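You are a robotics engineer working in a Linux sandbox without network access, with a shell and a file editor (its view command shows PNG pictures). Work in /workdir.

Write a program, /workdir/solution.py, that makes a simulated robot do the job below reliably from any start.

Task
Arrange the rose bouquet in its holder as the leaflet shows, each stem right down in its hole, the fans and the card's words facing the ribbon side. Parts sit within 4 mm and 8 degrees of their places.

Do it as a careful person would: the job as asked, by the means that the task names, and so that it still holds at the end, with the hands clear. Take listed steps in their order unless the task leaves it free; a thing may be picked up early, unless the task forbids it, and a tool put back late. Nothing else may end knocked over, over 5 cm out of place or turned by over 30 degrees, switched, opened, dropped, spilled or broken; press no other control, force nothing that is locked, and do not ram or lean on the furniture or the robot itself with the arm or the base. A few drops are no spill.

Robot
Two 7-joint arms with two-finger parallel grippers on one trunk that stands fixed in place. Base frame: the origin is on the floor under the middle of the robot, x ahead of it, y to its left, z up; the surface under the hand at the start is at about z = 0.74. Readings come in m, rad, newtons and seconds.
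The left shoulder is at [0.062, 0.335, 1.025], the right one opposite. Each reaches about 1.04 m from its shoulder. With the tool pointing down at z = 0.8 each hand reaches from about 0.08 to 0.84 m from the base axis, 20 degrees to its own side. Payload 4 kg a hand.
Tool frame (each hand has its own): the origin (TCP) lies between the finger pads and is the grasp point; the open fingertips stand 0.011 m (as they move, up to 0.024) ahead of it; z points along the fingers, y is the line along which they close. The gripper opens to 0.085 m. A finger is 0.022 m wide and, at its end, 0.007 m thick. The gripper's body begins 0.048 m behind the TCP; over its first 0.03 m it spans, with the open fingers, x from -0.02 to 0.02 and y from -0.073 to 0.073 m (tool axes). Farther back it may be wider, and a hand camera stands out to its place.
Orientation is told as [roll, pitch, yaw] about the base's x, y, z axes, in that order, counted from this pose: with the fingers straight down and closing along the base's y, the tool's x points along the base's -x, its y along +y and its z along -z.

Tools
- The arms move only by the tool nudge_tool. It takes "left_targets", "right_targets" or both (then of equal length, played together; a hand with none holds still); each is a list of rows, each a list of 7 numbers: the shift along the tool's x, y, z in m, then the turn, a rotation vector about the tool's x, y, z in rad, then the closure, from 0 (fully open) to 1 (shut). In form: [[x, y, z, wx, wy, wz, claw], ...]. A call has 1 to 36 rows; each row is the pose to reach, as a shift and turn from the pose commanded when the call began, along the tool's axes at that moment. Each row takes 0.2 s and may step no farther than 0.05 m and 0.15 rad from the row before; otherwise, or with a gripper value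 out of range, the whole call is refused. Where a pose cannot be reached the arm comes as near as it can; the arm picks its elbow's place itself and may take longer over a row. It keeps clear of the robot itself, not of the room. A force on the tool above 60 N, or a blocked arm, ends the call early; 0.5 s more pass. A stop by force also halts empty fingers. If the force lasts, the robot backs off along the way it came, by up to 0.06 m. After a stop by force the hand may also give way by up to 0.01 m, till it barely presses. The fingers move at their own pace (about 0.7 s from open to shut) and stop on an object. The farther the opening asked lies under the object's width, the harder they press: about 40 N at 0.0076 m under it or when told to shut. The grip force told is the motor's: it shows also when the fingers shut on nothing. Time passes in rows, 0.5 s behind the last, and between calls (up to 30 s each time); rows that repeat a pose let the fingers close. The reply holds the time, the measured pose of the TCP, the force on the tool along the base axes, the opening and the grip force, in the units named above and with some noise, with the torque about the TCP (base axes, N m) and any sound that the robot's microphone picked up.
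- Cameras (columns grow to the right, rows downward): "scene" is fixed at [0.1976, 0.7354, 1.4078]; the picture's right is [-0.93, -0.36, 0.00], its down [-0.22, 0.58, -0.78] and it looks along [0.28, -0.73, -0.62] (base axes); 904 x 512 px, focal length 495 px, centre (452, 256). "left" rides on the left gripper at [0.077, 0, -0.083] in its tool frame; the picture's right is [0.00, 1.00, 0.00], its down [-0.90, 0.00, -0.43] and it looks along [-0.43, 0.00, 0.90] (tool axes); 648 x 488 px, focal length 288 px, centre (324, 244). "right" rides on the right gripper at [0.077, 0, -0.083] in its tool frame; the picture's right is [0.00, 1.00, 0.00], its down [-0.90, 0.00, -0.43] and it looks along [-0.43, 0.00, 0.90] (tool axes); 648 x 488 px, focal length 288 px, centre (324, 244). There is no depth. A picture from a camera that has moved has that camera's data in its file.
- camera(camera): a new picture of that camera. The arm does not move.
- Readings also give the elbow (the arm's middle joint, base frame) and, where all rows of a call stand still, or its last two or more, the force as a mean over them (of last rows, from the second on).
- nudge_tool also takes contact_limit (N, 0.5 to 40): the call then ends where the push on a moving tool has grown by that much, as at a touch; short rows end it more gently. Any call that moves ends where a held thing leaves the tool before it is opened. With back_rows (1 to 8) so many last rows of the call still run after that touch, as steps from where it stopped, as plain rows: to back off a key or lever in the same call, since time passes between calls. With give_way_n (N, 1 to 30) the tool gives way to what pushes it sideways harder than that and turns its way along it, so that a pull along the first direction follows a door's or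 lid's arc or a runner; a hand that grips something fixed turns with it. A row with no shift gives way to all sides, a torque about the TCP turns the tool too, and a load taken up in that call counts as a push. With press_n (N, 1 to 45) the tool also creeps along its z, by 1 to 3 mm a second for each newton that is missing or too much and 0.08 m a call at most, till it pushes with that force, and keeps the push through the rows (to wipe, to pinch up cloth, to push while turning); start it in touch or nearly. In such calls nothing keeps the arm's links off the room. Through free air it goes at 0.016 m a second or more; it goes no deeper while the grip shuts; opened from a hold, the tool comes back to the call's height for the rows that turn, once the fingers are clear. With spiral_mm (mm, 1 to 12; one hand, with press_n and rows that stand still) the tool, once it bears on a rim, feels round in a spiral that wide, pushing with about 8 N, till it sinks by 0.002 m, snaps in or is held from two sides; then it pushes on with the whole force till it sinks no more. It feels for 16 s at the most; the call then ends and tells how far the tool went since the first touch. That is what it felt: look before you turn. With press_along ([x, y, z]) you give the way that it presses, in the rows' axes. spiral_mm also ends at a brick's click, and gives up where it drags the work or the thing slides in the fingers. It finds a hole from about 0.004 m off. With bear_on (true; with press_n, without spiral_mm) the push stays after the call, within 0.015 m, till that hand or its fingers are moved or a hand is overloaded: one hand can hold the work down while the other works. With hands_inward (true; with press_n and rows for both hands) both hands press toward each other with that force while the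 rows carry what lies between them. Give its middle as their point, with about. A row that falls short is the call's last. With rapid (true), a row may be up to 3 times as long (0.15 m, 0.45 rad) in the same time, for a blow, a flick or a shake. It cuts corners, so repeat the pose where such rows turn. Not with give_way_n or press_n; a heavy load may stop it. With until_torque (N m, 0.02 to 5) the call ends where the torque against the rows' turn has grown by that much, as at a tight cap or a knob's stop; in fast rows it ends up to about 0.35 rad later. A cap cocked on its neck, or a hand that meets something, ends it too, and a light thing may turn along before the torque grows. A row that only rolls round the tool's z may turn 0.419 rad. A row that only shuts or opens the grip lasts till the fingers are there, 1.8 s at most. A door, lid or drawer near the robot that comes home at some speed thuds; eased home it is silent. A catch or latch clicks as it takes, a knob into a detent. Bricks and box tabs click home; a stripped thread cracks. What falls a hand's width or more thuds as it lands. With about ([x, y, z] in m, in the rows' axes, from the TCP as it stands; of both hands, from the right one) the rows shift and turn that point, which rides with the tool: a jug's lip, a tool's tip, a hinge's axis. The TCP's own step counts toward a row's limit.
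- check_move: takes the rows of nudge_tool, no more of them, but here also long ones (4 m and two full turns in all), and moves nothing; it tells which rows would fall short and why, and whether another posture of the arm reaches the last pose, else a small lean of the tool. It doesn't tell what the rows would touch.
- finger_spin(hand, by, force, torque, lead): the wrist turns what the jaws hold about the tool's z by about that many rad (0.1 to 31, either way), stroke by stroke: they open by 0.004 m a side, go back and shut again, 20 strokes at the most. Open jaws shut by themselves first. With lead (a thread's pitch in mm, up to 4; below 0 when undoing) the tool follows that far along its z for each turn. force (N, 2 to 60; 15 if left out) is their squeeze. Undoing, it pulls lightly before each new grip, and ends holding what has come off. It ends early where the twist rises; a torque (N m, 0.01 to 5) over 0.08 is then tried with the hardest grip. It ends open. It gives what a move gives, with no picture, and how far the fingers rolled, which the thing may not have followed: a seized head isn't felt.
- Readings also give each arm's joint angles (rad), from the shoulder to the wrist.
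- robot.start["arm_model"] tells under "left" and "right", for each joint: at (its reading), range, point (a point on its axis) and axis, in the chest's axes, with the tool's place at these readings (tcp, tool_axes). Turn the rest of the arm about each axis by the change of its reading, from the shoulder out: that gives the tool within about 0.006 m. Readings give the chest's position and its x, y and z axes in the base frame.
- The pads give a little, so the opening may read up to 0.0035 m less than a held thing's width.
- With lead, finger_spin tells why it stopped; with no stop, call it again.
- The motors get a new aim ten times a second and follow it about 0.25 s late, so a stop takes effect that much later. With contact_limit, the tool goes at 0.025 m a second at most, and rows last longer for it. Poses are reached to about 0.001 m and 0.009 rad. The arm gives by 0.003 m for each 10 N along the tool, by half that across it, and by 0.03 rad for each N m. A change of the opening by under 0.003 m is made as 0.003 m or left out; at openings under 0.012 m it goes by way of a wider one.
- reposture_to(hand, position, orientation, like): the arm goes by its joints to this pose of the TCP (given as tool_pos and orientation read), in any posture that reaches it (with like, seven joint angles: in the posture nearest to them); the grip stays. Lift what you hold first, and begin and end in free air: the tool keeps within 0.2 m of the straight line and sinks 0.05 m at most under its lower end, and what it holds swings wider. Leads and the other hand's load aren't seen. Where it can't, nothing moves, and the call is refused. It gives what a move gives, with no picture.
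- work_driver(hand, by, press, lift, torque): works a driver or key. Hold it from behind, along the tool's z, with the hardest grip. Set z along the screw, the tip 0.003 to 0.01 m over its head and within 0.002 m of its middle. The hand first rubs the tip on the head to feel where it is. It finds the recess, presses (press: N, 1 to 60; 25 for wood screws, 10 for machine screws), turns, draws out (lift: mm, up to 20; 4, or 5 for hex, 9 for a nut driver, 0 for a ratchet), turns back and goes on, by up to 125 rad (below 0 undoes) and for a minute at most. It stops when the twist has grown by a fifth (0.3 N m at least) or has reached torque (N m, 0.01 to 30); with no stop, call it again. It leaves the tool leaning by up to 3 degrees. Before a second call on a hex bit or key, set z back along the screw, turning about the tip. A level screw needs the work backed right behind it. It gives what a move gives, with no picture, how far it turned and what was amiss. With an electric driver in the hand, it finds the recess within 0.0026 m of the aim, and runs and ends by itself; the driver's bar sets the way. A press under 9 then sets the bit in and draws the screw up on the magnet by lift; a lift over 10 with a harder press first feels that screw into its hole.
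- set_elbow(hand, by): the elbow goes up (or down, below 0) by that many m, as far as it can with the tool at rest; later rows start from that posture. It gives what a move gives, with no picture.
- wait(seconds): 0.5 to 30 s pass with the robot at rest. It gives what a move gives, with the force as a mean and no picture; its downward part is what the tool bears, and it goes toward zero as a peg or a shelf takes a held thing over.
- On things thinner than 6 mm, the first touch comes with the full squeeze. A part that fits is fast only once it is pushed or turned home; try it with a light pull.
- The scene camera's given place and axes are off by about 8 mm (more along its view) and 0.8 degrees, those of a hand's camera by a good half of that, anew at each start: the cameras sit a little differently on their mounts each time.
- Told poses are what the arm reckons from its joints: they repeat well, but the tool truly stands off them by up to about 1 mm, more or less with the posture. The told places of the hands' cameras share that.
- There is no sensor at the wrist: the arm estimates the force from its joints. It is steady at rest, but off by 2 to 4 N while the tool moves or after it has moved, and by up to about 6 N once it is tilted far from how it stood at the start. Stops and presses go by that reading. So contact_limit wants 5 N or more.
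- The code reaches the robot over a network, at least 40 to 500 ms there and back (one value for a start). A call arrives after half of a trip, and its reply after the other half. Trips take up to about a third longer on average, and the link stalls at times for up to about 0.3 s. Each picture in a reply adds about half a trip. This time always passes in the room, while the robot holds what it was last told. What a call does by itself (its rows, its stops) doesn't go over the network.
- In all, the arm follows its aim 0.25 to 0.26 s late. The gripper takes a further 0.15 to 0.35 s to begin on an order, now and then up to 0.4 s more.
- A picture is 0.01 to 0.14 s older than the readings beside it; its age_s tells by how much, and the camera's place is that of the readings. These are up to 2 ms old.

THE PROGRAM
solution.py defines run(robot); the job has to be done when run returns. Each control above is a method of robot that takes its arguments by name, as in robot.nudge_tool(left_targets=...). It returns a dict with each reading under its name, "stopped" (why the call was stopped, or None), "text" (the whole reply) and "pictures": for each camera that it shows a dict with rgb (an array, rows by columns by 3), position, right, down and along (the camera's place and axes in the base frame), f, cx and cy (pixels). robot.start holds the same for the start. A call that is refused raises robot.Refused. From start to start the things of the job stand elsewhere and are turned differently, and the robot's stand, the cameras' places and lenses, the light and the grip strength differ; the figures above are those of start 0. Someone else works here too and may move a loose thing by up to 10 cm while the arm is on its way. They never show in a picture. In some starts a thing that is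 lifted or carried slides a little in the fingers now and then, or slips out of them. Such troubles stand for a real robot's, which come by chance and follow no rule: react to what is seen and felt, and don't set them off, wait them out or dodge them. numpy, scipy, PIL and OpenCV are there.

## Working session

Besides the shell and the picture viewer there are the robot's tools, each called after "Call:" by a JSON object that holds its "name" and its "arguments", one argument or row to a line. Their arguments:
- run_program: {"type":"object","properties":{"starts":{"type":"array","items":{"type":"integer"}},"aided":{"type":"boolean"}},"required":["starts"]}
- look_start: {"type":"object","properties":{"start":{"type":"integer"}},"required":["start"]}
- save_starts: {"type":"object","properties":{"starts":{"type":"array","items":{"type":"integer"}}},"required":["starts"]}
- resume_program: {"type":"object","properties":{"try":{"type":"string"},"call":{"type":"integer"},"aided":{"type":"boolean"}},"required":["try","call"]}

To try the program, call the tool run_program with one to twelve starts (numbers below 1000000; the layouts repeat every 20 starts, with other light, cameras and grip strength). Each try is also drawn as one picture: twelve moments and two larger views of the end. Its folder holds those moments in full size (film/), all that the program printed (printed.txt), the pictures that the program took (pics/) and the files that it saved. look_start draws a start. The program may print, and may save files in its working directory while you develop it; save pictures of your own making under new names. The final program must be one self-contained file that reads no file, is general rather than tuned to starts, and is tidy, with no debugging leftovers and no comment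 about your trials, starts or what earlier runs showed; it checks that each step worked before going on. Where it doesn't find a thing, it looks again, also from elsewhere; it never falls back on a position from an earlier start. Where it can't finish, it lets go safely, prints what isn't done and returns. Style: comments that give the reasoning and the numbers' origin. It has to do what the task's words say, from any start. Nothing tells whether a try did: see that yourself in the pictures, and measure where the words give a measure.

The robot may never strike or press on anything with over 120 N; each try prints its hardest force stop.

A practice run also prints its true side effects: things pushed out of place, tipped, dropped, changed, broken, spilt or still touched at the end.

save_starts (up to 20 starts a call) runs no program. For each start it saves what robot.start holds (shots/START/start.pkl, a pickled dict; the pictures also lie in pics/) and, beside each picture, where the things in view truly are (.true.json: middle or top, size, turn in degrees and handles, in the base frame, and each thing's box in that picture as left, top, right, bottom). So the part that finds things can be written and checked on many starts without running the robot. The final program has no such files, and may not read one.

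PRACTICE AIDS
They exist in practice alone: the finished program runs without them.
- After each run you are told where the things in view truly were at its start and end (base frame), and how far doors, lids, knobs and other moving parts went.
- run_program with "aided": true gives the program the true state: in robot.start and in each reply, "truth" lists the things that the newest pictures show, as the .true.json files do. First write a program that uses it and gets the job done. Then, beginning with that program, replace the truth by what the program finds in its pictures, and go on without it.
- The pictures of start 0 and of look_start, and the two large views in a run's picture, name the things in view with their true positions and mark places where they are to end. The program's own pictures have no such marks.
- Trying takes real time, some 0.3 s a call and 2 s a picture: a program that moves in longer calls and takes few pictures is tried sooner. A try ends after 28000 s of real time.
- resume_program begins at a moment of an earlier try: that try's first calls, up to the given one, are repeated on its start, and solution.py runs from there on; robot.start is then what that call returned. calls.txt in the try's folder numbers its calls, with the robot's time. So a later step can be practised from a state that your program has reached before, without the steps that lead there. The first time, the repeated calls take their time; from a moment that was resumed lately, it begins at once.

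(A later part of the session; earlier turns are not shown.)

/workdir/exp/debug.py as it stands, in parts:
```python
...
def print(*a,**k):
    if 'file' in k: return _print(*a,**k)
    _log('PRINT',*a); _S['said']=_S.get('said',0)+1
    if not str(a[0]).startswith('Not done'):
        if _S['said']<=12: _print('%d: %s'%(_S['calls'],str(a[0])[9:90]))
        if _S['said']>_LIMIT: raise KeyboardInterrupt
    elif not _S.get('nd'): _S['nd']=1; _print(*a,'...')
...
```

View /workdir/runs/034_start168/film.png

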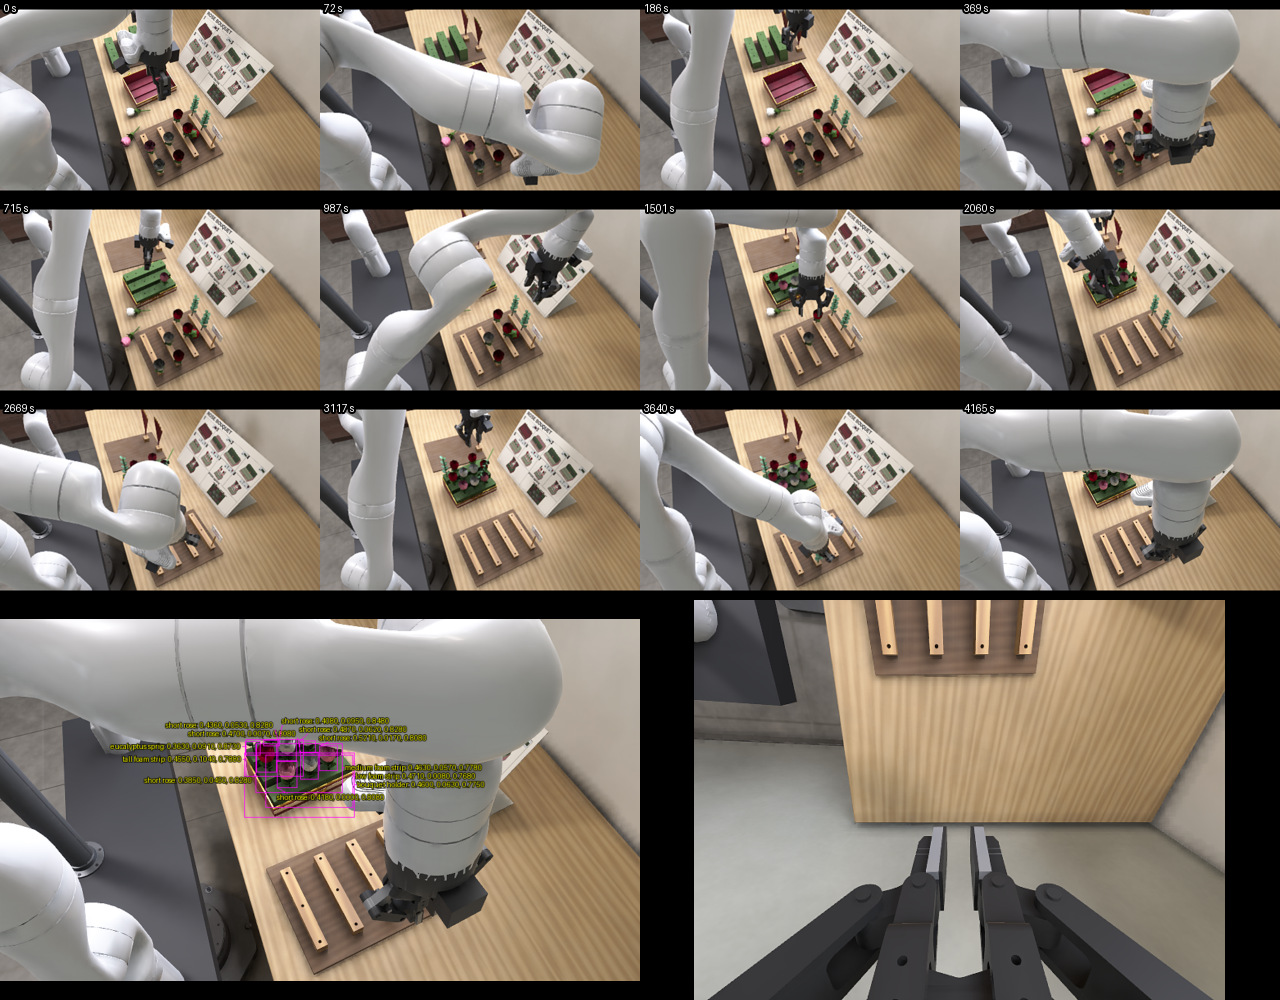

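View /workdir/tmp/a.png

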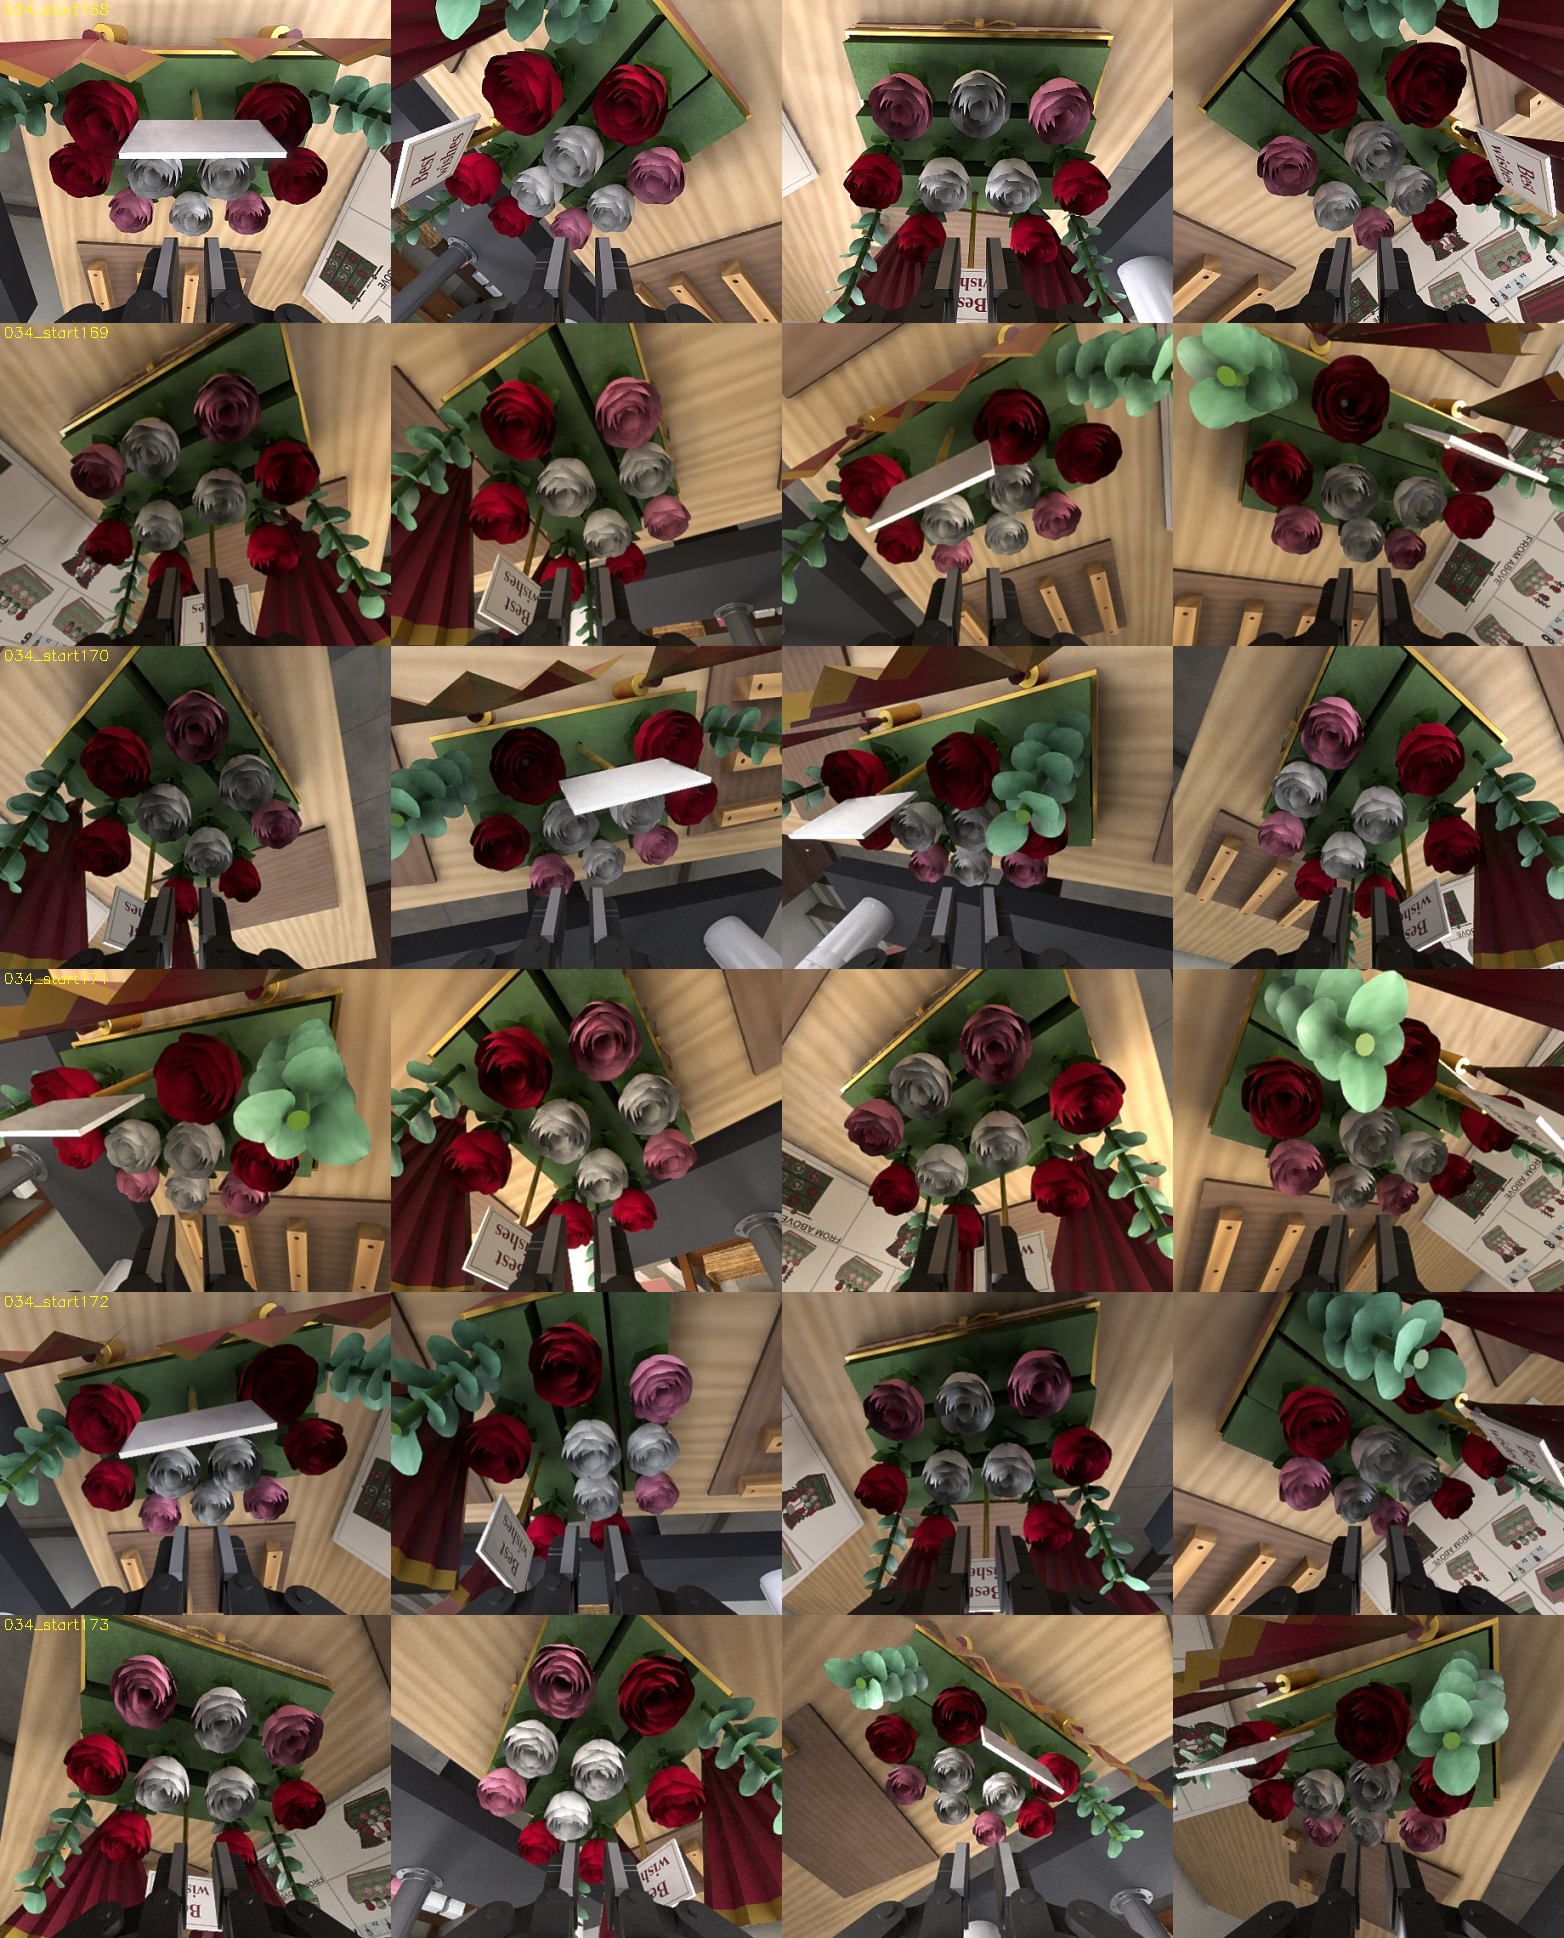

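```bash
cd /workdir && cat src/f_scene.py src/g_cell.py
```

```text
# ----------------------------------------------------------------------------------------------
# What is known to be where
# ----------------------------------------------------------------------------------------------

SHOULDERS = Solid.box((-0.3, 0.14), (-0.42, 0.42), (0.5, 1.1))
# Until the table has been seen, all of it is taken as occupied up to the height of the fans, and
# its far side up to that of the leaflet; beyond that come the walls.
UNSEEN = [Solid.box((0.15, 1.5), (-1.5, 1.5), (0.5, TABLE)), Solid.box((0.2, 1.1), (-0.7, 0.7), (TABLE, 0.97)),
          Solid.box((0.7, 1.1), (-0.7, 0.7), (TABLE, 1.02)), Solid.box((1.02, 1.5), (-1.5, 1.5), (0.5, 2.5)),
          Solid.box((-0.5, 1.5), (-1.5, -0.63), (0.5, 2.5))]


class Scene:
    def __init__(self):
        self.table = self.leaflet = self.holder = None
        self.boards = []
        self.slots = arrangement()
        self.loose = []        # the parts that are neither in their slots nor in a hand

    def parts(self):
        return self.loose + [slot.part for slot in self.slots if slot.part]

    def open_slots(self):
        return [slot for slot in self.slots if not slot.part]

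    def next_slots(self, kind=None):
        """The open slots of the earliest step, or of the earliest that needs this kind of part."""
        slots = [slot for slot in self.open_slots() if kind in (None, slot.kind)]
        return [slot for slot in slots if slot.step == slots[0].step]

    def open_holes(self):
        return [slot for slot in self.open_slots() if slot.depth and (not slot.foam or slot.foam.part)]

    def solids(self, *without):
        if not self.holder:
            return [SHOULDERS] + UNSEEN
        things = [self.table, self.leaflet, self.holder] + self.boards + self.parts()
        return [SHOULDERS] + [solid for thing in things if thing not in without for solid in thing.solids()]

    def base(self, slot):
        return slot.board or self.holder

    def missing(self):
        """How many parts of each kind are neither in their slots nor surely known to lie somewhere."""
        return (collections.Counter(slot.kind for slot in self.open_slots())
                - collections.Counter(part.kind for part in self.loose if part.certain))

    def goal(self, slot):
        """The pose of the slot's part when it is right down."""
        return self.base(slot).place @ pose(slot.mouth - slot.depth * Z)

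    def heads(self, without=None):
        return [part.middle for part in self.loose if part.kind in ROSES and part.certain and part is not without]

    def find_furniture(self, views):
        """Finds the table, the leaflet, the holder and the boards, or follows them if they are known."""
        survey = Survey(views)
        table = self.table or survey.find_table()
        survey.confine(table)
        leaflet = survey.find_leaflet()
        if self.holder:
            self.leaflet = leaflet if leaflet.score > 0.3 else self.leaflet
            survey.explain_leaflet(self.leaflet)
            for base in [self.holder] + self.boards:
                self.follow(survey, base)
            return
        survey.explain_leaflet(leaflet)
        found = table, leaflet, survey.find_holder(), survey.find_board(RACK, -1), survey.find_board(TRAY, 1)
        for kind, thing in zip((TABLE_TOP, LEAFLET, HOLDER, RACK, TRAY), found):
            if not thing or thing.score < 0.2:
                raise Setback(f"the {kind.name} is not to be seen")
        self.table, self.leaflet, self.holder, *self.boards = found

    def survey(self, views):
        survey = Survey(views, firm=self.solids(*[part for part in self.parts() if part.kind not in STRIPS]))
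        survey.confine(self.table)
        survey.explain_leaflet(self.leaflet)
        return survey

    # ---- the holder and the boards

    def put(self, base, place):
        """Takes note that the holder or a board is here, with all that stands in it."""
        floor = base.solids()[-1]
        for part in self.parts() if base is self.holder else self.loose:
            if part.standing and floor.distance(np.r_[part.place[:2, 3], TABLE]) < 0.015:
                part.place = place @ inverse(base.place) @ part.place
        base.place = place

    def looks(self, base):
        """The holder is taken as one thing with the strips in it, and with the roses, which hide much of it."""
        filled = [slot for slot in self.slots if slot.part and base is self.holder]
        edges = lattice(np.linspace(-0.1, 0.1, 9), [-0.019, 0.019], 0)
        marks = [Mark("green", 0.5, slot.mouth + edges) for slot in filled if slot.kind in STRIPS]
        for kind in ROSES:
            heads = [carry(inverse(base.place) @ slot.part.place, kind.marks[0].points[::3]) for slot in filled if slot.kind is kind]
            marks += [Mark(kind.marks[0].colour, 0.3 * len(heads), np.vstack(heads))] if heads else []
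        return replace(base.kind, marks=base.kind.marks + marks)

    def moved(self, survey, base):
        """The pose in which the holder or a board fits the pictures much better than in its known one, or None."""
        if not any(view.sees(base.middle, []) for view in survey.views):
            return None
        looks, place = self.looks(base), base.place
        steps, yaw = np.arange(-0.12, 0.125, 0.012), np.arctan2(place[1, 0], place[0, 0])
        here = survey.refine(looks, place, [0.002, 0.002, 0], [0, 0, 0.01])
        if here.score > 0.25 and length(here.middle - base.middle) < 0.005:
            return None
        found = survey.find_level(looks, place[:3, 3] + lattice(steps, steps, 0), yaw + np.arange(-42, 43, 6) * DEG, 4)
        corners = lattice([-0.1, 0.1], [-0.07, 0.07], 0)
        better = found.score > max(0.25 if base is self.holder else 0.4, survey.agreement(looks.marks, place) + 0.15)
        return found.place if better and length(carry(found.place, corners) - carry(place, corners)).max() > 0.005 else None

    def follow(self, survey, base):
        """Takes note if the holder or a board has moved, and returns whether it has."""
        place = self.moved(survey, base)
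        if place is not None:
            self.put(base, place)
        return place is not None

    def board_holes(self, kind=None):
        """The holes of the boards, as slots for a part of this kind. Only a fan's stick is thin enough for the stands."""
        return [Slot(0, f"part in the {board.kind.name}", kind, mouth, mouth[2] - (BOARD - TABLE), board=board)
                for board in self.boards for mouth in board.kind.mouths if board.kind is RACK or kind in (None, FAN)]

    def parking(self, kind):
        """Those of them that have nothing near them."""
        others, above = [solid for other in self.loose for solid in other.solids()], np.outer([0.03, 0.06, 0.1], Z)
        return [hole for hole in self.board_holes(kind) if clearance(carry(self.goal(hole), above)[None], others)[0] > 0.03]

    def measure_holes(self, survey):
        """Sets the holder by its sockets or other holes, and each open hole by its dark dot. Returns the slots that were seen."""
        self.put(self.holder, survey.refine(self.looks(self.holder), self.holder.place, [0.002, 0.002, 0], [0, 0, 0.01]).place)
        dots, found = [dark_dots(view) for view in survey.views], {}
        for slot in self.open_holes():
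            mouth = carry(self.holder.place, slot.mouth)
            spots = [view.on_level(pixels, mouth[2]) for view, pixels in zip(survey.views, dots) if len(pixels)]
            spots = np.reshape([some[np.argmin(length(some - mouth))] for some in spots], (-1, 3))
            spots = spots[length(spots - mouth) < 0.006]
            if len(spots):
                agreeing = length(spots - np.median(spots, 0)) < 0.0015
                if agreeing.any():
                    found[slot] = spots[agreeing].mean(0)
        sockets = [spot for slot, spot in found.items() if slot.kind is FAN]
        if len(sockets) == 2:
            axes = frame(Z, sockets[1] - sockets[0])
            self.put(self.holder, pose(np.mean(sockets, 0) - axes @ SOCKETS.mean(0), axes))
        elif found:
            shifts = [spot - carry(self.holder.place, slot.mouth) for slot, spot in found.items()]
            self.put(self.holder, shifted(self.holder.place, np.median(shifts, 0)))
        for slot, spot in found.items():
            slot.mouth = carry(inverse(self.holder.place), spot)
        return list(found)

    def fills(self, part, slot):
        """Whether the part is in this slot, by the task's measures. A flower may lean by the play in its hole."""
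        off = inverse(self.goal(slot)) @ part.place
        facing = (off @ spun(np.array(part.kind.turns)))[:, 0, 0].max()
        return (part.kind is slot.kind and (part.standing or not slot.depth) and length(off[:3, 3]) < 0.004
                and off[2, 2] > np.cos(12 * DEG) and (facing > np.cos(8 * DEG) or part.kind not in SHEETS + STRIPS))

    def check_slot(self, survey, slot, seen):
        """Whether the slot's part is to be seen in its place, or None if it is hidden."""
        part = slot.part
        if part.kind in STRIPS:
            holes = [other for other in self.slots if other.foam is slot]
            return any(hole.part for hole in holes) or sum(hole in seen for hole in holes) >= 2
        own = survey.of(part, self.solids(part))
        facing = [abs(unit(view.eye - part.middle) @ part.place[:3, 1]) for view in own.views]
        if not own.views or part.kind in SHEETS and max(facing) < 0.3:
            return None
        fit = own.refit(part)
        if fit.score < 0.1 or part.kind is CARD and own.words_in_front(fit.place) < -0.01:
            return False
        part.place = fit.place
        return True

    # ---- the loose parts

    def still_there(self, part, view):
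        """Whether a picture from close by shows anything but bare wood where the part is thought to be.
        Its colour can't be asked for: the hand's shadow may turn it black."""
        return Survey([view]).rate(part.kind.marks[:1], 1, part.place[None])[0] > -0.45

    def take_stock(self, survey, wanted, kinds=None):
        """Fits the wanted ones of the loose parts anew, and seeks those that are missing or in doubt: all,
        or those of these kinds. Each part that is settled is taken out of the evidence for the next."""
        holes = survey.holes() if any(slot.kind in STRIPS for slot in self.open_slots()) else None
        survey.explain(self.holder.solids()[:-1 if self.slots[2].part else None], HOLDER.colours)
        for part in self.parts():
            if part.certain and part not in wanted:
                survey.explain(part.solids(), part.kind.colours, 1)
        for part in sorted(wanted, key=lambda part: (not part.standing, part.kind in ROSES, -part.score)):
            own = survey.of(part, self.solids(part))
            if len(own.views) > 1 and part.kind in STRIPS:
                part.score = 0
            elif len(own.views) > 1:
                fit = own.refit(part, self.heads(part))
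                if fit.certain:
                    part.place, part.score = fit.place, fit.score
                elif fit.score < 0.1 or not part.standing:      # one in a hole may just show poorly
                    part.score = fit.score
            if part.certain:
                survey.explain(part.solids(), part.kind.colours, 0)
        missing = collections.Counter(kind for kind in self.missing().elements() if not kinds or kind in kinds)
        if missing:
            self.seek(survey, missing, holes)
        for part in self.loose:
            if part.kind is CARD and survey.words_in_front(part.place) < 0:
                part.place = part.place @ spun(np.pi)
        for slot in self.open_slots():
            slot.part = next((part for part in self.loose if part.certain and self.fills(part, slot)), None)
            self.loose = [part for part in self.loose if part is not slot.part]

    def seek(self, survey, missing, foam_holes):
        """The large things come first, since they could pass for the small ones and not the other way round."""
        holes = np.array([self.goal(slot)[:3, 3] for slot in self.board_holes() + self.open_holes()])

        def take(part, faint=False):
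            """Lists a find in place of the nearest doubted part of its kind. A faint one is listed as in doubt."""
            own = part and survey.of(part, [])
            if not part or len(own.views) < 2:
                return False
            part.score = own.verdict(part.kind, part.kind.marks, part.place)
            old = min((old for old in self.loose if old.kind is part.kind and not old.certain),
                      key=lambda old: length(old.middle - part.middle), default=None)
            if part.certain or faint and not old and part.score > part.kind.sure / 2:
                part.laid = old.laid if old else 0
                self.loose = [other for other in self.loose if other is not old] + [part]
                missing[part.kind] -= 1
                survey.explain(part.solids(), part.kind.colours, 2 if part.standing or part.kind in SHEETS else 0)
                survey.firm += part.solids() if part.kind in STRIPS else []
            return part.certain

        for kind in STRIPS[::-1]:
            if missing[kind] > 0:
                known = [solid for part in self.parts() if part.kind in STRIPS and part.certain for solid in part.solids()]
                take(survey.find_upright_strip(kind, foam_holes[clearance(foam_holes[:, None], known) > 0.006]))
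        for kind in STRIPS[::-1]:
            if missing[kind] > 0:
                take(survey.find_toppled_strip(kind, [part.place for part in self.loose if part.kind is kind]))
        for kind in [FAN] * missing[FAN] + [CARD] * missing[CARD]:
            upright = survey.find_fan() if kind is FAN else survey.find_card(holes)
            # One that lies is sought only when the roses are known, some of which could pass for it.
            plain = upright and upright.score > 0.75 or any(missing[other] > 0 for other in ROSES)
            take(upright if plain else survey.best_of([upright] + [survey.find_fallen(kind, roll) for roll in (0, np.pi / 2)]))
        draft = survey.draft()
        heads = [head for kind in ROSES if missing[kind] > 0 for head in draft.find_heads(kind, missing[kind], holes)]
        middles = np.reshape(self.heads() + [head.middle for head in heads], (-1, 3))
        for rose in heads:
            if rose.standing:
                take(rose)
        for rose in survey.find_stems([head for head in heads if not head.standing], middles):
            take(rose, faint=True)
        for _ in range(missing[EUCALYPTUS]):
            take(survey.find_sprig(holes, middles))


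# ----------------------------------------------------------------------------------------------
# Moving about and looking
# ----------------------------------------------------------------------------------------------

# A target is put 11 degrees beside the tool's z: in the middle of what the fingers leave free.
SIGHT = np.array([-np.sin(11 * DEG), 0, np.cos(11 * DEG)])


class Cell:
    """Both arms, and how they get about among the things on the table."""

    def __init__(self, robot):
        self.robot, self.scene = robot, Scene()
        readings = dict(robot.start)
        self.left, self.right = Arm(robot, "left", readings), Arm(robot, "right", readings)

    def other(self, arm):
        return self.right if arm is self.left else self.left

    def resting_posture(self, arm):
        """Drawn back and swung to the arm's own side, high over the table."""
        swing = np.sign(arm.shoulder[1] * arm.joint_axes[0, 2]) * 0.35
        return np.r_[swing, HIGH_POSTURE, np.clip(arm.angles[6], -2, 2)]

    def unfold(self):
        """Brings both arms from whatever posture they start in to the elbow-up one."""
        for arm in (self.right, self.left):
            arm.glide(shifted(arm.tool, Z * max(0, 1.12 - arm.tool[2, 3])))
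            arm.reposture(self.resting_posture(arm))

    def reach(self, arm, goal, make_way=True):
        """Takes the arm to a posture, if there is a way; the other arm makes way if it has to."""
        other = self.other(arm)
        way = None
        if arm.room(goal[None], other.solids())[0] > 0.03 or not make_way:
            way = arm.route(goal, self.scene.solids() + other.solids())
        if way is None and make_way and self.rest(other):
            way = arm.route(goal, self.scene.solids() + other.solids())
        if way is not None:
            arm.follow(way, self.scene.solids())
        return way is not None

    def travel(self, arm, goal, make_way=True):
        if not self.reach(arm, goal, make_way):
            arm.glide(shifted(arm.tool, Z * np.clip(1.1 - arm.tool[2, 3], 0, 0.04)), 0.005, contact_limit=TOUCH)
            raise Setback(f"no clear way for the {arm.side} arm")

    def rest(self, arm):
        posture = self.resting_posture(arm)
        return np.abs(posture - arm.angles).max() < 0.3 or self.reach(arm, posture, make_way=False)

    def begin(self, arm, visit):
        """Takes the arm to where a visit begins. Visits are planned with the other arm out of the way."""
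        self.rest(self.other(arm))
        self.travel(arm, visit.posture)

    def snap(self, arm):
        picture = self.robot.camera(camera=arm.side)["pictures"][arm.side]
        own = [solid.at(arm.tool) for solid in finger_solids(arm.width) + HAND_SOLIDS[:1]]
        own += arm.load.solids(arm.tool @ arm.hold) if arm.load else []
        return View(picture, arm, own + self.other(arm).solids())

    def viewpoint(self, arm, target, azimuth, slope, distance, solids):
        """A posture that looks at the target from about this side, slope and distance, or None.

        The picture is best upright, with the fingers beyond the target; where the arm can't do
        that, it is rolled, and then the viewpoint is shifted.
        """
        shifts = itertools.product((0, 0.2, -0.2, 0.4), (1, 0.85, 1.2, 1.4), (0, 0.3, -0.3), np.arange(-3, 5) * np.pi / 4)
        costs, tools = [], []
        for steeper, farther, aside, roll in shifts:
            outward = heading(azimuth + aside, min(slope + steeper, 1.55))
            axes = frame(-outward, -Z) @ turn(roll * Z) @ frame(SIGHT, X).T
            tools.append(pose(target + outward * distance * farther - axes @ CAMERA_PLACE, axes))
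            costs.append(4 * abs(steeper) + 3 * abs(farther - 1) + 2 * abs(aside) + 0.35 * abs(roll))
        for batch in np.array_split(np.argsort(costs), 12):
            postures, reached = arm.solve(np.array(tools)[batch])
            if reached.any():
                postures, cost = postures[reached], np.array(costs)[batch][reached]
                cost += 0.15 * np.abs(postures - arm.angles).max(1) + 100 * (arm.room(postures, solids) < 0.025)
                if cost.min() < 100:
                    return postures[np.argmin(cost)]
        return None

    def round_about(self, arm, target, slope, distance, count):
        """Sights from all sides of the target, turned so that the least is in their way."""
        solids = [solid for solid in self.scene.solids() if solid.distance(target) > 0.01]
        facing = np.arctan2(*(arm.shoulder - target)[1::-1])
        rings = [facing + (share + np.arange(count)) * 2 * np.pi / count for share in (0, 0.5, 0.25, 0.75)]
        azimuths = min(rings, key=lambda ring: sum(any(solid.hides(target + distance * heading(azimuth, slope), target)
                                                       for solid in solids) for azimuth in ring))
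        return [(target, azimuth, slope, distance) for azimuth in azimuths]

    def look(self, arm, sights):
        """Pictures from these (target, azimuth, slope, distance), in the order that winds the wrist least.
        If the arm can't get two of them, the other one helps."""
        views = []
        for looker in (arm, self.other(arm)):
            postures = [self.viewpoint(looker, *sight, self.scene.solids()) for sight in sights]
            postures = sorted((p for p in postures if p is not None), key=lambda p: p[6])
            if postures and abs(postures[-1][6] - looker.angles[6]) < abs(postures[0][6] - looker.angles[6]):
                postures.reverse()
            views += [self.snap(looker) for posture in postures if self.reach(looker, posture)]
            if len(views) > 1:
                return views
        raise Setback("neither camera can get a look")


def overview(middle, phase=0.0):
    """Sights that cover half the table. The slanting ones tell heights; the steep ones see between
    the things, and they aim apart, without which the camera's mount could not be told from them."""
    ring = [(middle, phase + n * np.pi / 3, 57 * DEG, 0.42) for n in range(6)]
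    offsets = [[0.08, 0.13, 0], [-0.08, -0.13, 0], [0.1, -0.1, 0], [-0.1, 0.1, 0]]
    return ring + [(middle + offset, phase + azimuth * DEG, 80 * DEG, 0.38) for offset, azimuth in zip(offsets, (90, 270, 180, 0))]
```

```bash
cd /workdir && cat runs/034_start168/printed.txt; ls runs/034_start168/pics | wc -l; ls runs/034_start168/pics | head -5; ls runs/034_start168/film; cat runs/034_start168/pics/$(ls runs/034_start168/pics | grep json | sed -n 20p); grep -l "blocked" runs/*/printed.txt runs/*/trace.txt 2>/dev/null; cat exp/debug.py | head -120
```

```text
Setback: the medium strip is no longer where it was seen
Setback: the right arm was stopped on its way: stopped in row 7 (right hand): the arm was blocked (upper arm on something outside); the commanded pose is now the measured one
Setback: no part for the red rose in hole 4 of the back row is to be seen
Setback: the eucalyptus sprig in hole 5 of the back row is not to be seen in its place
Setback: no part for the eucalyptus sprig in hole 5 of the back row is to be seen
Setback: no part for the eucalyptus sprig in hole 5 of the back row is to be seen
1016
000_left.json
000_left.png
000_right.json
000_right.png
000_scene.json
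00_0s.png
01_72s.png
02_186s.png
03_369s.png
04_715s.png
05_987s.png
06_1501s.png
07_2060s.png
08_2669s.png
09_3117s.png
10_3640s.png
11_4165s.png
{"position": [0.6512, 0.2793, 1.078], "right": [0.2003, -0.9797, -0.0065], "down": [-0.661, -0.14, 0.7372], "along": [-0.7231, -0.1434, -0.6756], "f": 288.1, "cx": 324.0, "cy": 244.0, "age_s": 0.027}runs/016_start28/printed.txt
runs/034_start168/printed.txt
runs/016_start28/trace.txt
runs/022_start108/trace.txt
runs/023_start115/trace.txt
# ---- debugging hooks (never part of the final program)
import os,pickle,time,traceback
np.set_printoptions(precision=4,suppress=True,linewidth=200)
_T=open('trace.txt','w',buffering=1); _S={'pics':0,'truth':[],'calls':0,'t':0,'depth':0}; _L=open('log.pkl','wb')
def _log(*a): print('%4d %6.1f'%(_S['calls'],_S['t']),' '*_S['depth'],*a,file=_T)
def _dump(**k): pickle.dump(k,_L); _L.flush()
def _sl(g): return round(np.arctan2(-g.place[0,2],-g.place[2,2])/DEG)
def _state(sc):
    f=lambda t: t and (t.kind.name,t.place.copy(),t.score,t.standing,t.laid)
    return dict(furn=[f(t) for t in (sc.table,sc.leaflet,sc.boards[0],sc.holder,sc.boards[1])],loose=[f(t) for t in sc.loose],slots=[(s.mouth.copy(),f(s.part)) for s in sc.slots])
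def _err(t,place=None):
    place=t.place if place is None else place
    nm=t.kind.name.split(); key={'holder':'holder','rose':'rose','strip':nm[0],'card':'card','sprig':'euc','fan':'fan'}[nm[-1]]
    c=carry(place,{'holder':0.035}.get(key,-t.kind.size/2 if nm[-1]=='strip' else t.kind.size/2)*Z)
    tr=min([x for x in _S['truth'] if key in x['name']],key=lambda x:length(c-x['centre']),default=None)
    tl=np.arccos(min(1,place[2,2]))/DEG
    return f"{t.kind.name[:5]}@{c.round(3)} t{tl:.0f} s{t.score:.2f}"+(f" err{((c-tr['centre'])*1000).round(1)} tt{tr.get('tilt')}" if tr and length(c-tr['centre'])<0.2 else '')
def _wrap(cls,name,before=None,after=None):
    f=getattr(cls,name)
    def g(*a,**k):
        t0=time.process_time()
        if before: _log('>',name,before(*a,**k)); _S['depth']+=1
        try: r=f(*a,**k)
        except Setback as e: _log('! SETBACK',name,e); raise
        finally: _S['depth']-=bool(before)
        if after: _log('<',name,after(r,*a,**k),'[%.1fs]'%(time.process_time()-t0))
        return r
    setattr(cls,name,g)
class _Robot:
    def __init__(s,r): s._r=r; s.start=r.start; s.Refused=r.Refused
    def __getattr__(s,n):
        f=getattr(s._r,n)
        def g(**k):
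            r=f(**k); _S['calls']+=1; _S['t']=r.get('t',_S['t'])
            if _S['calls']>2900: raise KeyboardInterrupt
            if n=='camera':
                _S['pics']+=1; _S['last']=r['pictures'][k['camera']]
                for t in r.get('truth') or []:
                    _S['truth']=[o for o in _S['truth'] if not (o['name']==t['name'] and length(np.subtract(o['centre'],t['centre']))<0.02) and o['n']>_S['pics']-24]+[dict(t,n=_S['pics'])]
            return r
        return g
_call=Arm.call
def _c(self,name,**k):
    w=self.width; r=_call(self,name,**k)
    if r or 'contact_limit' in k or abs(w-self.width)>0.0015 or name!='nudge_tool':
        _log('  ',self.side[0],name[:5],k.get('contact_limit',''),self.tool[:3,3],'F',self.read('wrist_force').round(1),'w%.1f g%.0f'%(self.width*1e3,self.read('grasp_force')),(r or '')[:70].replace('the force on the tool changed by as much as','TOUCH'))
    return r
Arm.call=_c
_snap=Cell.snap
def _s(self,arm):
    v=_snap(self,arm); v.n=_S['pics']; v.call=_S['calls']
    _dump(what='snap',n=v.n,call=v.call,side=arm.side,pic={k:x for k,x in _S['last'].items() if k!='rgb'},parts=[(s.place,s.half,s.is_round) for s in v.robot_parts],mount=arm.mount,cast=arm.cast,truth=_S['truth'],tools={a.side:a.tool for a in (self.left,self.right)},q={a.side:a.angles for a in (self.left,self.right)})
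    return v
Cell.snap=_s
def _b(self,survey,wanted,*a):
    _dump(what='stock',call=_S['calls'],views=[v.n for v in survey.views],state=_state(self),wanted=[self.loose.index(p) for p in wanted]); self._old={p:p.place for p in self.loose}
    return f'pics {[v.call for v in survey.views]}'
_wrap(Scene,'take_stock',_b,lambda r,self,survey,wanted,*a:f'{len(self.loose)} loose'+''.join('\n'+' '*20+('' if p in self._old else 'NEW ')+_err(p) for p in self.loose if p not in self._old or p.place is not self._old[p] or not p.certain))
def _b2(self,survey,base):
    _dump(what='holder',call=_S['calls'],views=[v.n for v in survey.views],state=_state(self)); return f'pics {[v.call for v in survey.views]}'
_wrap(Scene,'moved',None,lambda r,self,survey,base:f'{base.kind.name} moved {r is not None} {survey.agreement(self.looks(base).marks,base.place):.2f} '+('' if r is None else f'{survey.agreement(self.looks(base).marks,r):.2f} {(r-base.place)[:2,3]*1e3} ')+_b2(self,survey,base))
_wrap(Scene,'measure_holes',None,lambda r,self,*a:_err(self.holder)+' '+' '.join(f'{self.slots.index(s)}:{((s.mouth-n.mouth)[:2]*1e3).round(1)}' for s,n in zip(self.slots,arrangement()) if s in r))
_wrap(Scene,'still_there',None,lambda r,self,part,view:f'{r} {Survey([view]).rate(part.kind.marks[:1],1,part.place[None])[0]:.2f} {_err(part)}')
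def _b3(self,parts,slots,*a):
    _dump(what='choose',call=_S['calls'],state=_state(self.scene),parts=[self.scene.loose.index(p) for p in parts],failures=list(self.failures)); return len(parts)
_wrap(Planner,'choose',_b3,lambda p,*a:p and f"{p.arm.side} {_err(p.part)} {'slant %d w%s'%(_sl(p.grip),p.grip.width) if p.grip else 'DRAG %s'%p.pick.way_out} cost {p.cost:.1f} -> {p.slot.name if p.slot else 'LAY'}")
_wrap(Hands,'pick',lambda self,p:f'{p.part.kind.name} {p.pick.tool[:3,3]}')
_wrap(Hands,'drag',lambda self,p:f'{p.part.kind.name} {p.pick.tool[:3,3]} {p.pick.tool[:3,2]}')
def _g(r,self,arm,*a):
    d=arm.grip.place@arm.hold
    return f"tip {(d[:3,3]*1e3).round(1)} tilt {(d[:2,2]/DEG).round(1)} "+_err(arm.load,arm.tool@arm.hold)
_wrap(Hands,'gauge_stem',lambda *a:'',_g); _wrap(Hands,'gauge_strip',None,_g)
def _fh(r,self,kind,grip):
    _dump(what='gauge',call=_S['calls'],views=[v.n for v in self.views],told=[v.told for v in self.views],kind=kind.name,hold=inverse(grip.place),grip=grip.place,found=r.place); return f'{r.score:.2f} pics {[v.call for v in self.views]}'
_wrap(Survey,'find_held',None,_fh)
_wrap(Planner,'seats',None,None)
def _sb(self,arm,slot,v,**k):
    return f"{slot.name} goal {self.scene.goal(slot)[:3,3]}"
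_wrap(Hands,'seat',_sb)
_wrap(Hands,'let_go',lambda self,arm,v:f"off {((arm.tool-v.tool)[:3,3]*1e3).round(1)} mm")
_wrap(Hands,'lay_down',lambda *a:'',lambda r,*a:_err(r))
_route=Arm.route
def _r(self,goal,solids):
    w=_route(self,goal,solids)
    if w is None: _log('NO ROUTE',self.side); _dump(what='route',call=_S['calls'],side=self.side,q=self.angles,goal=goal,solids=[(s.place,s.half,s.is_round) for s in solids],width=self.width,load=self.load and self.load.kind.name,hold=self.hold)
    return w
Arm.route=_r
_wrap(Job,'inspect',lambda self,arm,slot,*a:arm.side)
_wrap(Job,'look_closely',lambda self,arm,p:arm.side+' '+_err(p))
_wrap(Job,'survey_table',lambda *a:'')
_tn=Job.take_note
def _t(self,f):
    if not isinstance(f,Setback): traceback.print_exception(f,file=_T); _print(''.join(traceback.format_exception(f))[-400:])
    return _tn(self,f)
Job.take_note=_t
_print=print
def print(*a,**k):
    if 'file' in k: return _print(*a,**k)
    _log('PRINT',*a); _S['said']=_S.get('said',0)+1
    if not str(a[0]).startswith('Not done'):
        if _S['said']<=12: _print('%d: %s'%(_S['calls'],str(a[0])[9:90]))
        if _S['said']>_LIMIT: raise KeyboardInterrupt
    elif not _S.get('nd'): _S['nd']=1; _print(*a,'...')
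_LIMIT=14
_run=run
def run(robot):
    t0=time.time()
    try: _run(_Robot(robot))
    except KeyboardInterrupt: _print('ABORTED')
    except Exception: traceback.print_exc(file=_T); _print(traceback.format_exc()[-700:])
    _print('real',round(time.time()-t0),'cpu',round(time.process_time()),'pics',_S['pics'])
```

```bash
cd /workdir && grep -H -B3 -A1 "blocked" runs/016_start28/trace.txt runs/022_start108/trace.txt runs/023_start115/trace.txt | cut -c1-260; cat runs/016_start28/printed.txt | head; python3 - <<'EOF'
import re
L=[l.split() for l in open('runs/034_start168/calls.txt')]
# find surveys: runs of >=8 cameras
cam=[(int(l[0]),float(l[1])) for l in L if l[3]=='camera']
print(len(cam)); print(L[:3])
import glob,json,os
fs=sorted(glob.glob('runs/034_start168/pics/*.json'),key=lambda f:int(os.path.basename(f).split('_')[0]))
print([os.path.basename(f) for f in fs[:12]])
print(cam[:10])
EOF
```

```text
runs/016_start28/trace.txt- 463  756.0   < follow_holder moved False [0.1s]
runs/016_start28/trace.txt- 463  756.0   < measure_holes holde@[0.458 0.064 0.775] t0 s0.56 err[-1.7  1.4  0. ] tt0 3:[ 2.9 -1.6] 4:[ 2.6 -1.3] 5:[ 2.2 -0.9] 6:[ 1.7 -1.8] 7:[ 1.3 -1.7] 8:[ 0.9 -0.5] 9:[0.5 0.1] 10:[ 0.9 -1.9] 11:[ 0.1 -1.4] 12:[ 2.  -1.6] 13:
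runs/016_start28/trace.txt- 463  756.0  > lay_down 
runs/016_start28/trace.txt: 469  770.7      r nudge  [ 0.3344 -0.5836  0.9381] F [-2.2  0.7  2.5] w40.4 g29 stopped in row 4 (right hand): the arm was blocked; the commanded pose
runs/016_start28/trace.txt: 469  770.7   ! SETBACK lay_down the right arm was stopped on its way: stopped in row 4 (right hand): the arm was blocked; the commanded pose is now the measured one
runs/016_start28/trace.txt: 469  770.7  PRINT the right arm was stopped on its way: stopped in row 4 (right hand): the arm was blocked; the commanded pose is now the measured one
runs/016_start28/trace.txt- 469  770.7  > choose 4
--
runs/022_start108/trace.txt- 386  621.0  < choose right pink @[ 0.514 -0.533  0.757] t81 s0.92 err[-0.8 -1.2  1.8] tt83 slant -30 w0.041 cost 1.6 -> pink rose in hole 1 of the front row [1.0s]
runs/022_start108/trace.txt- 386  621.0  > pick pink rose [ 0.4716 -0.55    0.7682]
runs/022_start108/trace.txt- 391  632.1   < still_there True 0.89 pink @[ 0.514 -0.533  0.757] t81 s0.92 err[-0.8 -1.2  1.8] tt83 [0.0s]
runs/022_start108/trace.txt: 392  637.5      r nudge 6.0 [ 0.4577 -0.5639  0.784 ] F [-0.1 -1.1  1.8] w51.7 g0 stopped in row 14 (right hand): the arm was blocked; the commanded pos
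runs/022_start108/trace.txt- 394  640.7   ! SETBACK pick the fingers met something on their way to the pink rose
--
runs/023_start115/trace.txt- 605 1041.4  < choose right white@[ 0.51  -0.533  0.758] t85 s0.91 err[-0.9 -0.3  1.3] tt86 slant 40 w0.041 cost 1.7 -> white rose in hole 2 of the middle row [1.3s]
runs/023_start115/trace.txt- 605 1041.4  > pick white rose [ 0.4636 -0.5492  0.771 ]
runs/023_start115/trace.txt- 606 1044.6      r nudge  [ 0.479  -0.5401  0.9195] F [-0.3  0.9 -0.8] w50.8 g0 
runs/023_start115/trace.txt: 608 1047.1      r nudge  [ 0.4226 -0.548   0.8451] F [-0.2  0.5  0.8] w50.8 g0 stopped in row 8 (right hand): the arm was blocked (upper arm on somet
runs/023_start115/trace.txt: 608 1047.1   ! SETBACK pick the right arm was stopped on its way: stopped in row 8 (right hand): the arm was blocked (upper arm on something outside); the commanded pose is now the measured one
runs/023_start115/trace.txt: 608 1047.1  PRINT Setback: the right arm was stopped on its way: stopped in row 8 (right hand): the arm was blocked (upper arm on something outside); the commanded pose is now the measured one
runs/023_start115/trace.txt- 608 1047.1  > survey_table 
140: the fingers shut to 0 mm on the medium strip
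261: the pink rose in hole 1 of the front row did not go down
295: the pink rose in hole 1 of the front row did not go down
328: the pink rose in hole 1 of the front row did not go down
386: the white rose in hole 2 of the front row did not go down
420: the white rose in hole 2 of the front row did not go down
454: the white rose in hole 2 of the front row did not go down
469: the right arm was stopped on its way: stopped in row 4 (right hand): the arm was blocked; 
515: the white rose in hole 2 of the front row did not go down
ABORTED
505
[['1', '1.1', 's', 'nudge_tool'], ['2', '6.1', 's', 'reposture_to'], ['3', '7.4', 's', 'nudge_tool']]
['000_left.json', '000_scene.json', '000_right.json', '016_right.json', '027_right.json', '031_right.json', '034_right.json', '038_right.json', '041_right.json', '045_right.json', '049_right.json', '052_right.json']
[(13, 22.1), (22, 33.4), (25, 37.3), (28, 40.8), (31, 44.1), (34, 49.0), (37, 52.4), (40, 55.6), (43, 60.1), (49, 68.0)]
```

```bash
cd /workdir && cat > seq.py <<'EOF'
"""seq.py RUN [from to]: pictures of a run without hooks: call, time, side, where it looks"""
import sys,glob,json,os,numpy as np
def load(run):
    L=[l.split() for l in open(f'/workdir/runs/{run}/calls.txt')]
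    cam=[(int(l[0]),float(l[1])) for l in L if l[3]=='camera']
    fs=sorted(glob.glob(f'/workdir/runs/{run}/pics/*.json'),key=lambda f:int(os.path.basename(f).split('_')[0]))
    fs=[f for f in fs if not os.path.basename(f).startswith('000')]
    return L,[(c,t,f,json.load(open(f))) for (c,t),f in zip(cam,fs)]
if __name__=='__main__':
    L,P=load(sys.argv[1]); a,b=map(int,sys.argv[2:4]) if len(sys.argv)>2 else (0,9999)
    last=None
    for c,t,f,j in P:
        if not a<=c<=b: continue
        p=np.array(j['position']); d=np.array(j['along'])*np.cos(.25)+np.array(j['down'])*-np.sin(-.25)
        aim=p+d*(0.8-p[2])/min(d[2],-0.2)
        print(c,t,os.path.basename(f)[:-5],p.round(2),aim[:2].round(2))
EOF
python3 - <<'EOF'
import seq,numpy as np
L,P=seq.load('034_start168')
z=np.array([j['position'][2] for *_,j in P])
hi=z>1.11
i=0
while i<len(z):
    k=i
    while k<len(z) and hi[k]: k+=1
    if k-i>=7: print('survey',P[i][0],P[i][1],P[k-1][0],k-i)
    i=k+1
EOF
```

```text
survey 13 22.1 61 14
survey 73 101.2 100 9
survey 106 172.6 127 7
survey 558 1001.9 597 13
survey 1067 2008.0 1100 10
survey 1398 2642.0 1461 18
survey 1506 2789.6 1542 11
survey 1548 2851.4 1616 20
survey 1622 2957.7 1676 15
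survey 1697 3059.7 1721 7
survey 1727 3097.5 1757 9
survey 1769 3158.0 1796 8
survey 1802 3201.8 1874 21
```

```bash
cd /workdir && python3 seq.py 034_start168 470 570; sed -n 535,560p runs/034_start168/calls.txt
```

```text
470 850.5 521_right [ 0.42 -0.2   0.97] [ 0.14 -0.14]
473 855.1 524_right [ 0.32 -0.05  0.97] [ 0.26 -0.33]
479 863.7 530_right [ 0.22 -0.16  0.99] [ 0.42 -0.2 ]
484 874.9 535_right [ 0.38 -0.1   0.86] [ 0.27 -0.19]
501 917.0 553_right [0.5  0.01 1.02] [0.29 0.07]
504 922.5 556_right [0.42 0.1  1.02] [ 0.47 -0.12]
510 930.9 562_right [ 0.39 -0.02  1.02] [0.58 0.03]
513 936.8 566_right [ 0.47 -0.42  0.97] [ 0.57 -0.68]
519 945.3 572_right [ 0.63 -0.49  0.97] [ 0.36 -0.59]
522 950.2 575_right [ 0.54 -0.61  0.99] [ 0.46 -0.41]
528 958.6 581_right [ 0.39 -0.58  0.97] [ 0.66 -0.48]
534 972.1 587_right [ 0.56 -0.44  1.15] [ 0.71 -0.19]
537 975.4 590_right [ 0.37 -0.47  1.13] [0.7  0.05]
540 979.4 593_right [ 0.59 -0.48  1.13] [0.31 0.07]
543 983.7 596_right [ 0.47 -0.45  1.16] [ 0.23 -0.29]
546 987.2 600_right [ 0.64 -0.29  1.17] [ 0.19 -0.26]
552 995.0 606_right [ 0.43 -0.12  1.15] [ 0.27 -0.36]
555 998.1 609_right [ 0.6  -0.12  1.08] [ 0.31 -0.55]
558 1001.9 612_right [ 0.39 -0.08  1.13] [ 0.67 -0.63]
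564 1009.0 618_right [ 0.51 -0.11  1.15] [ 0.75 -0.27]
567 1012.5 621_right [ 0.26 -0.27  1.13] [ 0.88 -0.3 ]
570 1018.3 624_left [0.49 0.41 1.15] [0.72 0.25]
535 972.8 s check_move
536 975.0 s nudge_tool
537 975.4 s camera
538 976.1 s check_move
539 979.0 s nudge_tool
540 979.4 s camera
541 980.1 s check_move
542 983.2 s nudge_tool
543 983.7 s camera
544 984.4 s check_move
545 986.7 s nudge_tool
546 987.2 s camera
547 987.8 s check_move
548 989.8 s nudge_tool
549 992.1 s reposture_to
550 992.6 s check_move
551 994.5 s nudge_tool
552 995.0 s camera
553 995.7 s check_move
554 997.7 s nudge_tool
555 998.1 s camera
556 998.8 s check_move
557 1001.5 s nudge_tool
558 1001.9 s camera
559 1002.6 s check_move
560 1004.5 s nudge_tool
```

```bash
cd /workdir && sed -n 509,536p runs/034_start168/calls.txt; python3 - <<'EOF'
import cv2,numpy as np
ims=[cv2.imread(f'runs/034_start168/pics/{n}_right.png') for n in (566,572,575,581,587,596)]
cv2.imwrite('tmp/a.png',cv2.resize(np.vstack([np.hstack(ims[:3]),np.hstack(ims[3:])]),None,fx=.7,fy=.7))
EOF
```

```text
509 930.5 s nudge_tool
510 930.9 s camera
511 932.4 s check_move
512 936.3 s nudge_tool
513 936.8 s camera
514 937.6 s check_move
515 940.7 s nudge_tool
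516 943.2 s reposture_to
517 943.6 s check_move
518 944.9 s nudge_tool
519 945.3 s camera
520 946.0 s check_move
521 949.7 s nudge_tool
522 950.2 s camera
523 950.8 s check_move
524 953.8 s nudge_tool
525 956.3 s reposture_to
526 956.7 s check_move
527 958.2 s nudge_tool
528 958.6 s camera
529 961.3 s nudge_tool
530 961.9 s check_move
531 965.6 s nudge_tool
532 967.0 s check_move
533 971.6 s nudge_tool
534 972.1 s camera
535 972.8 s check_move
536 975.0 s nudge_tool
```

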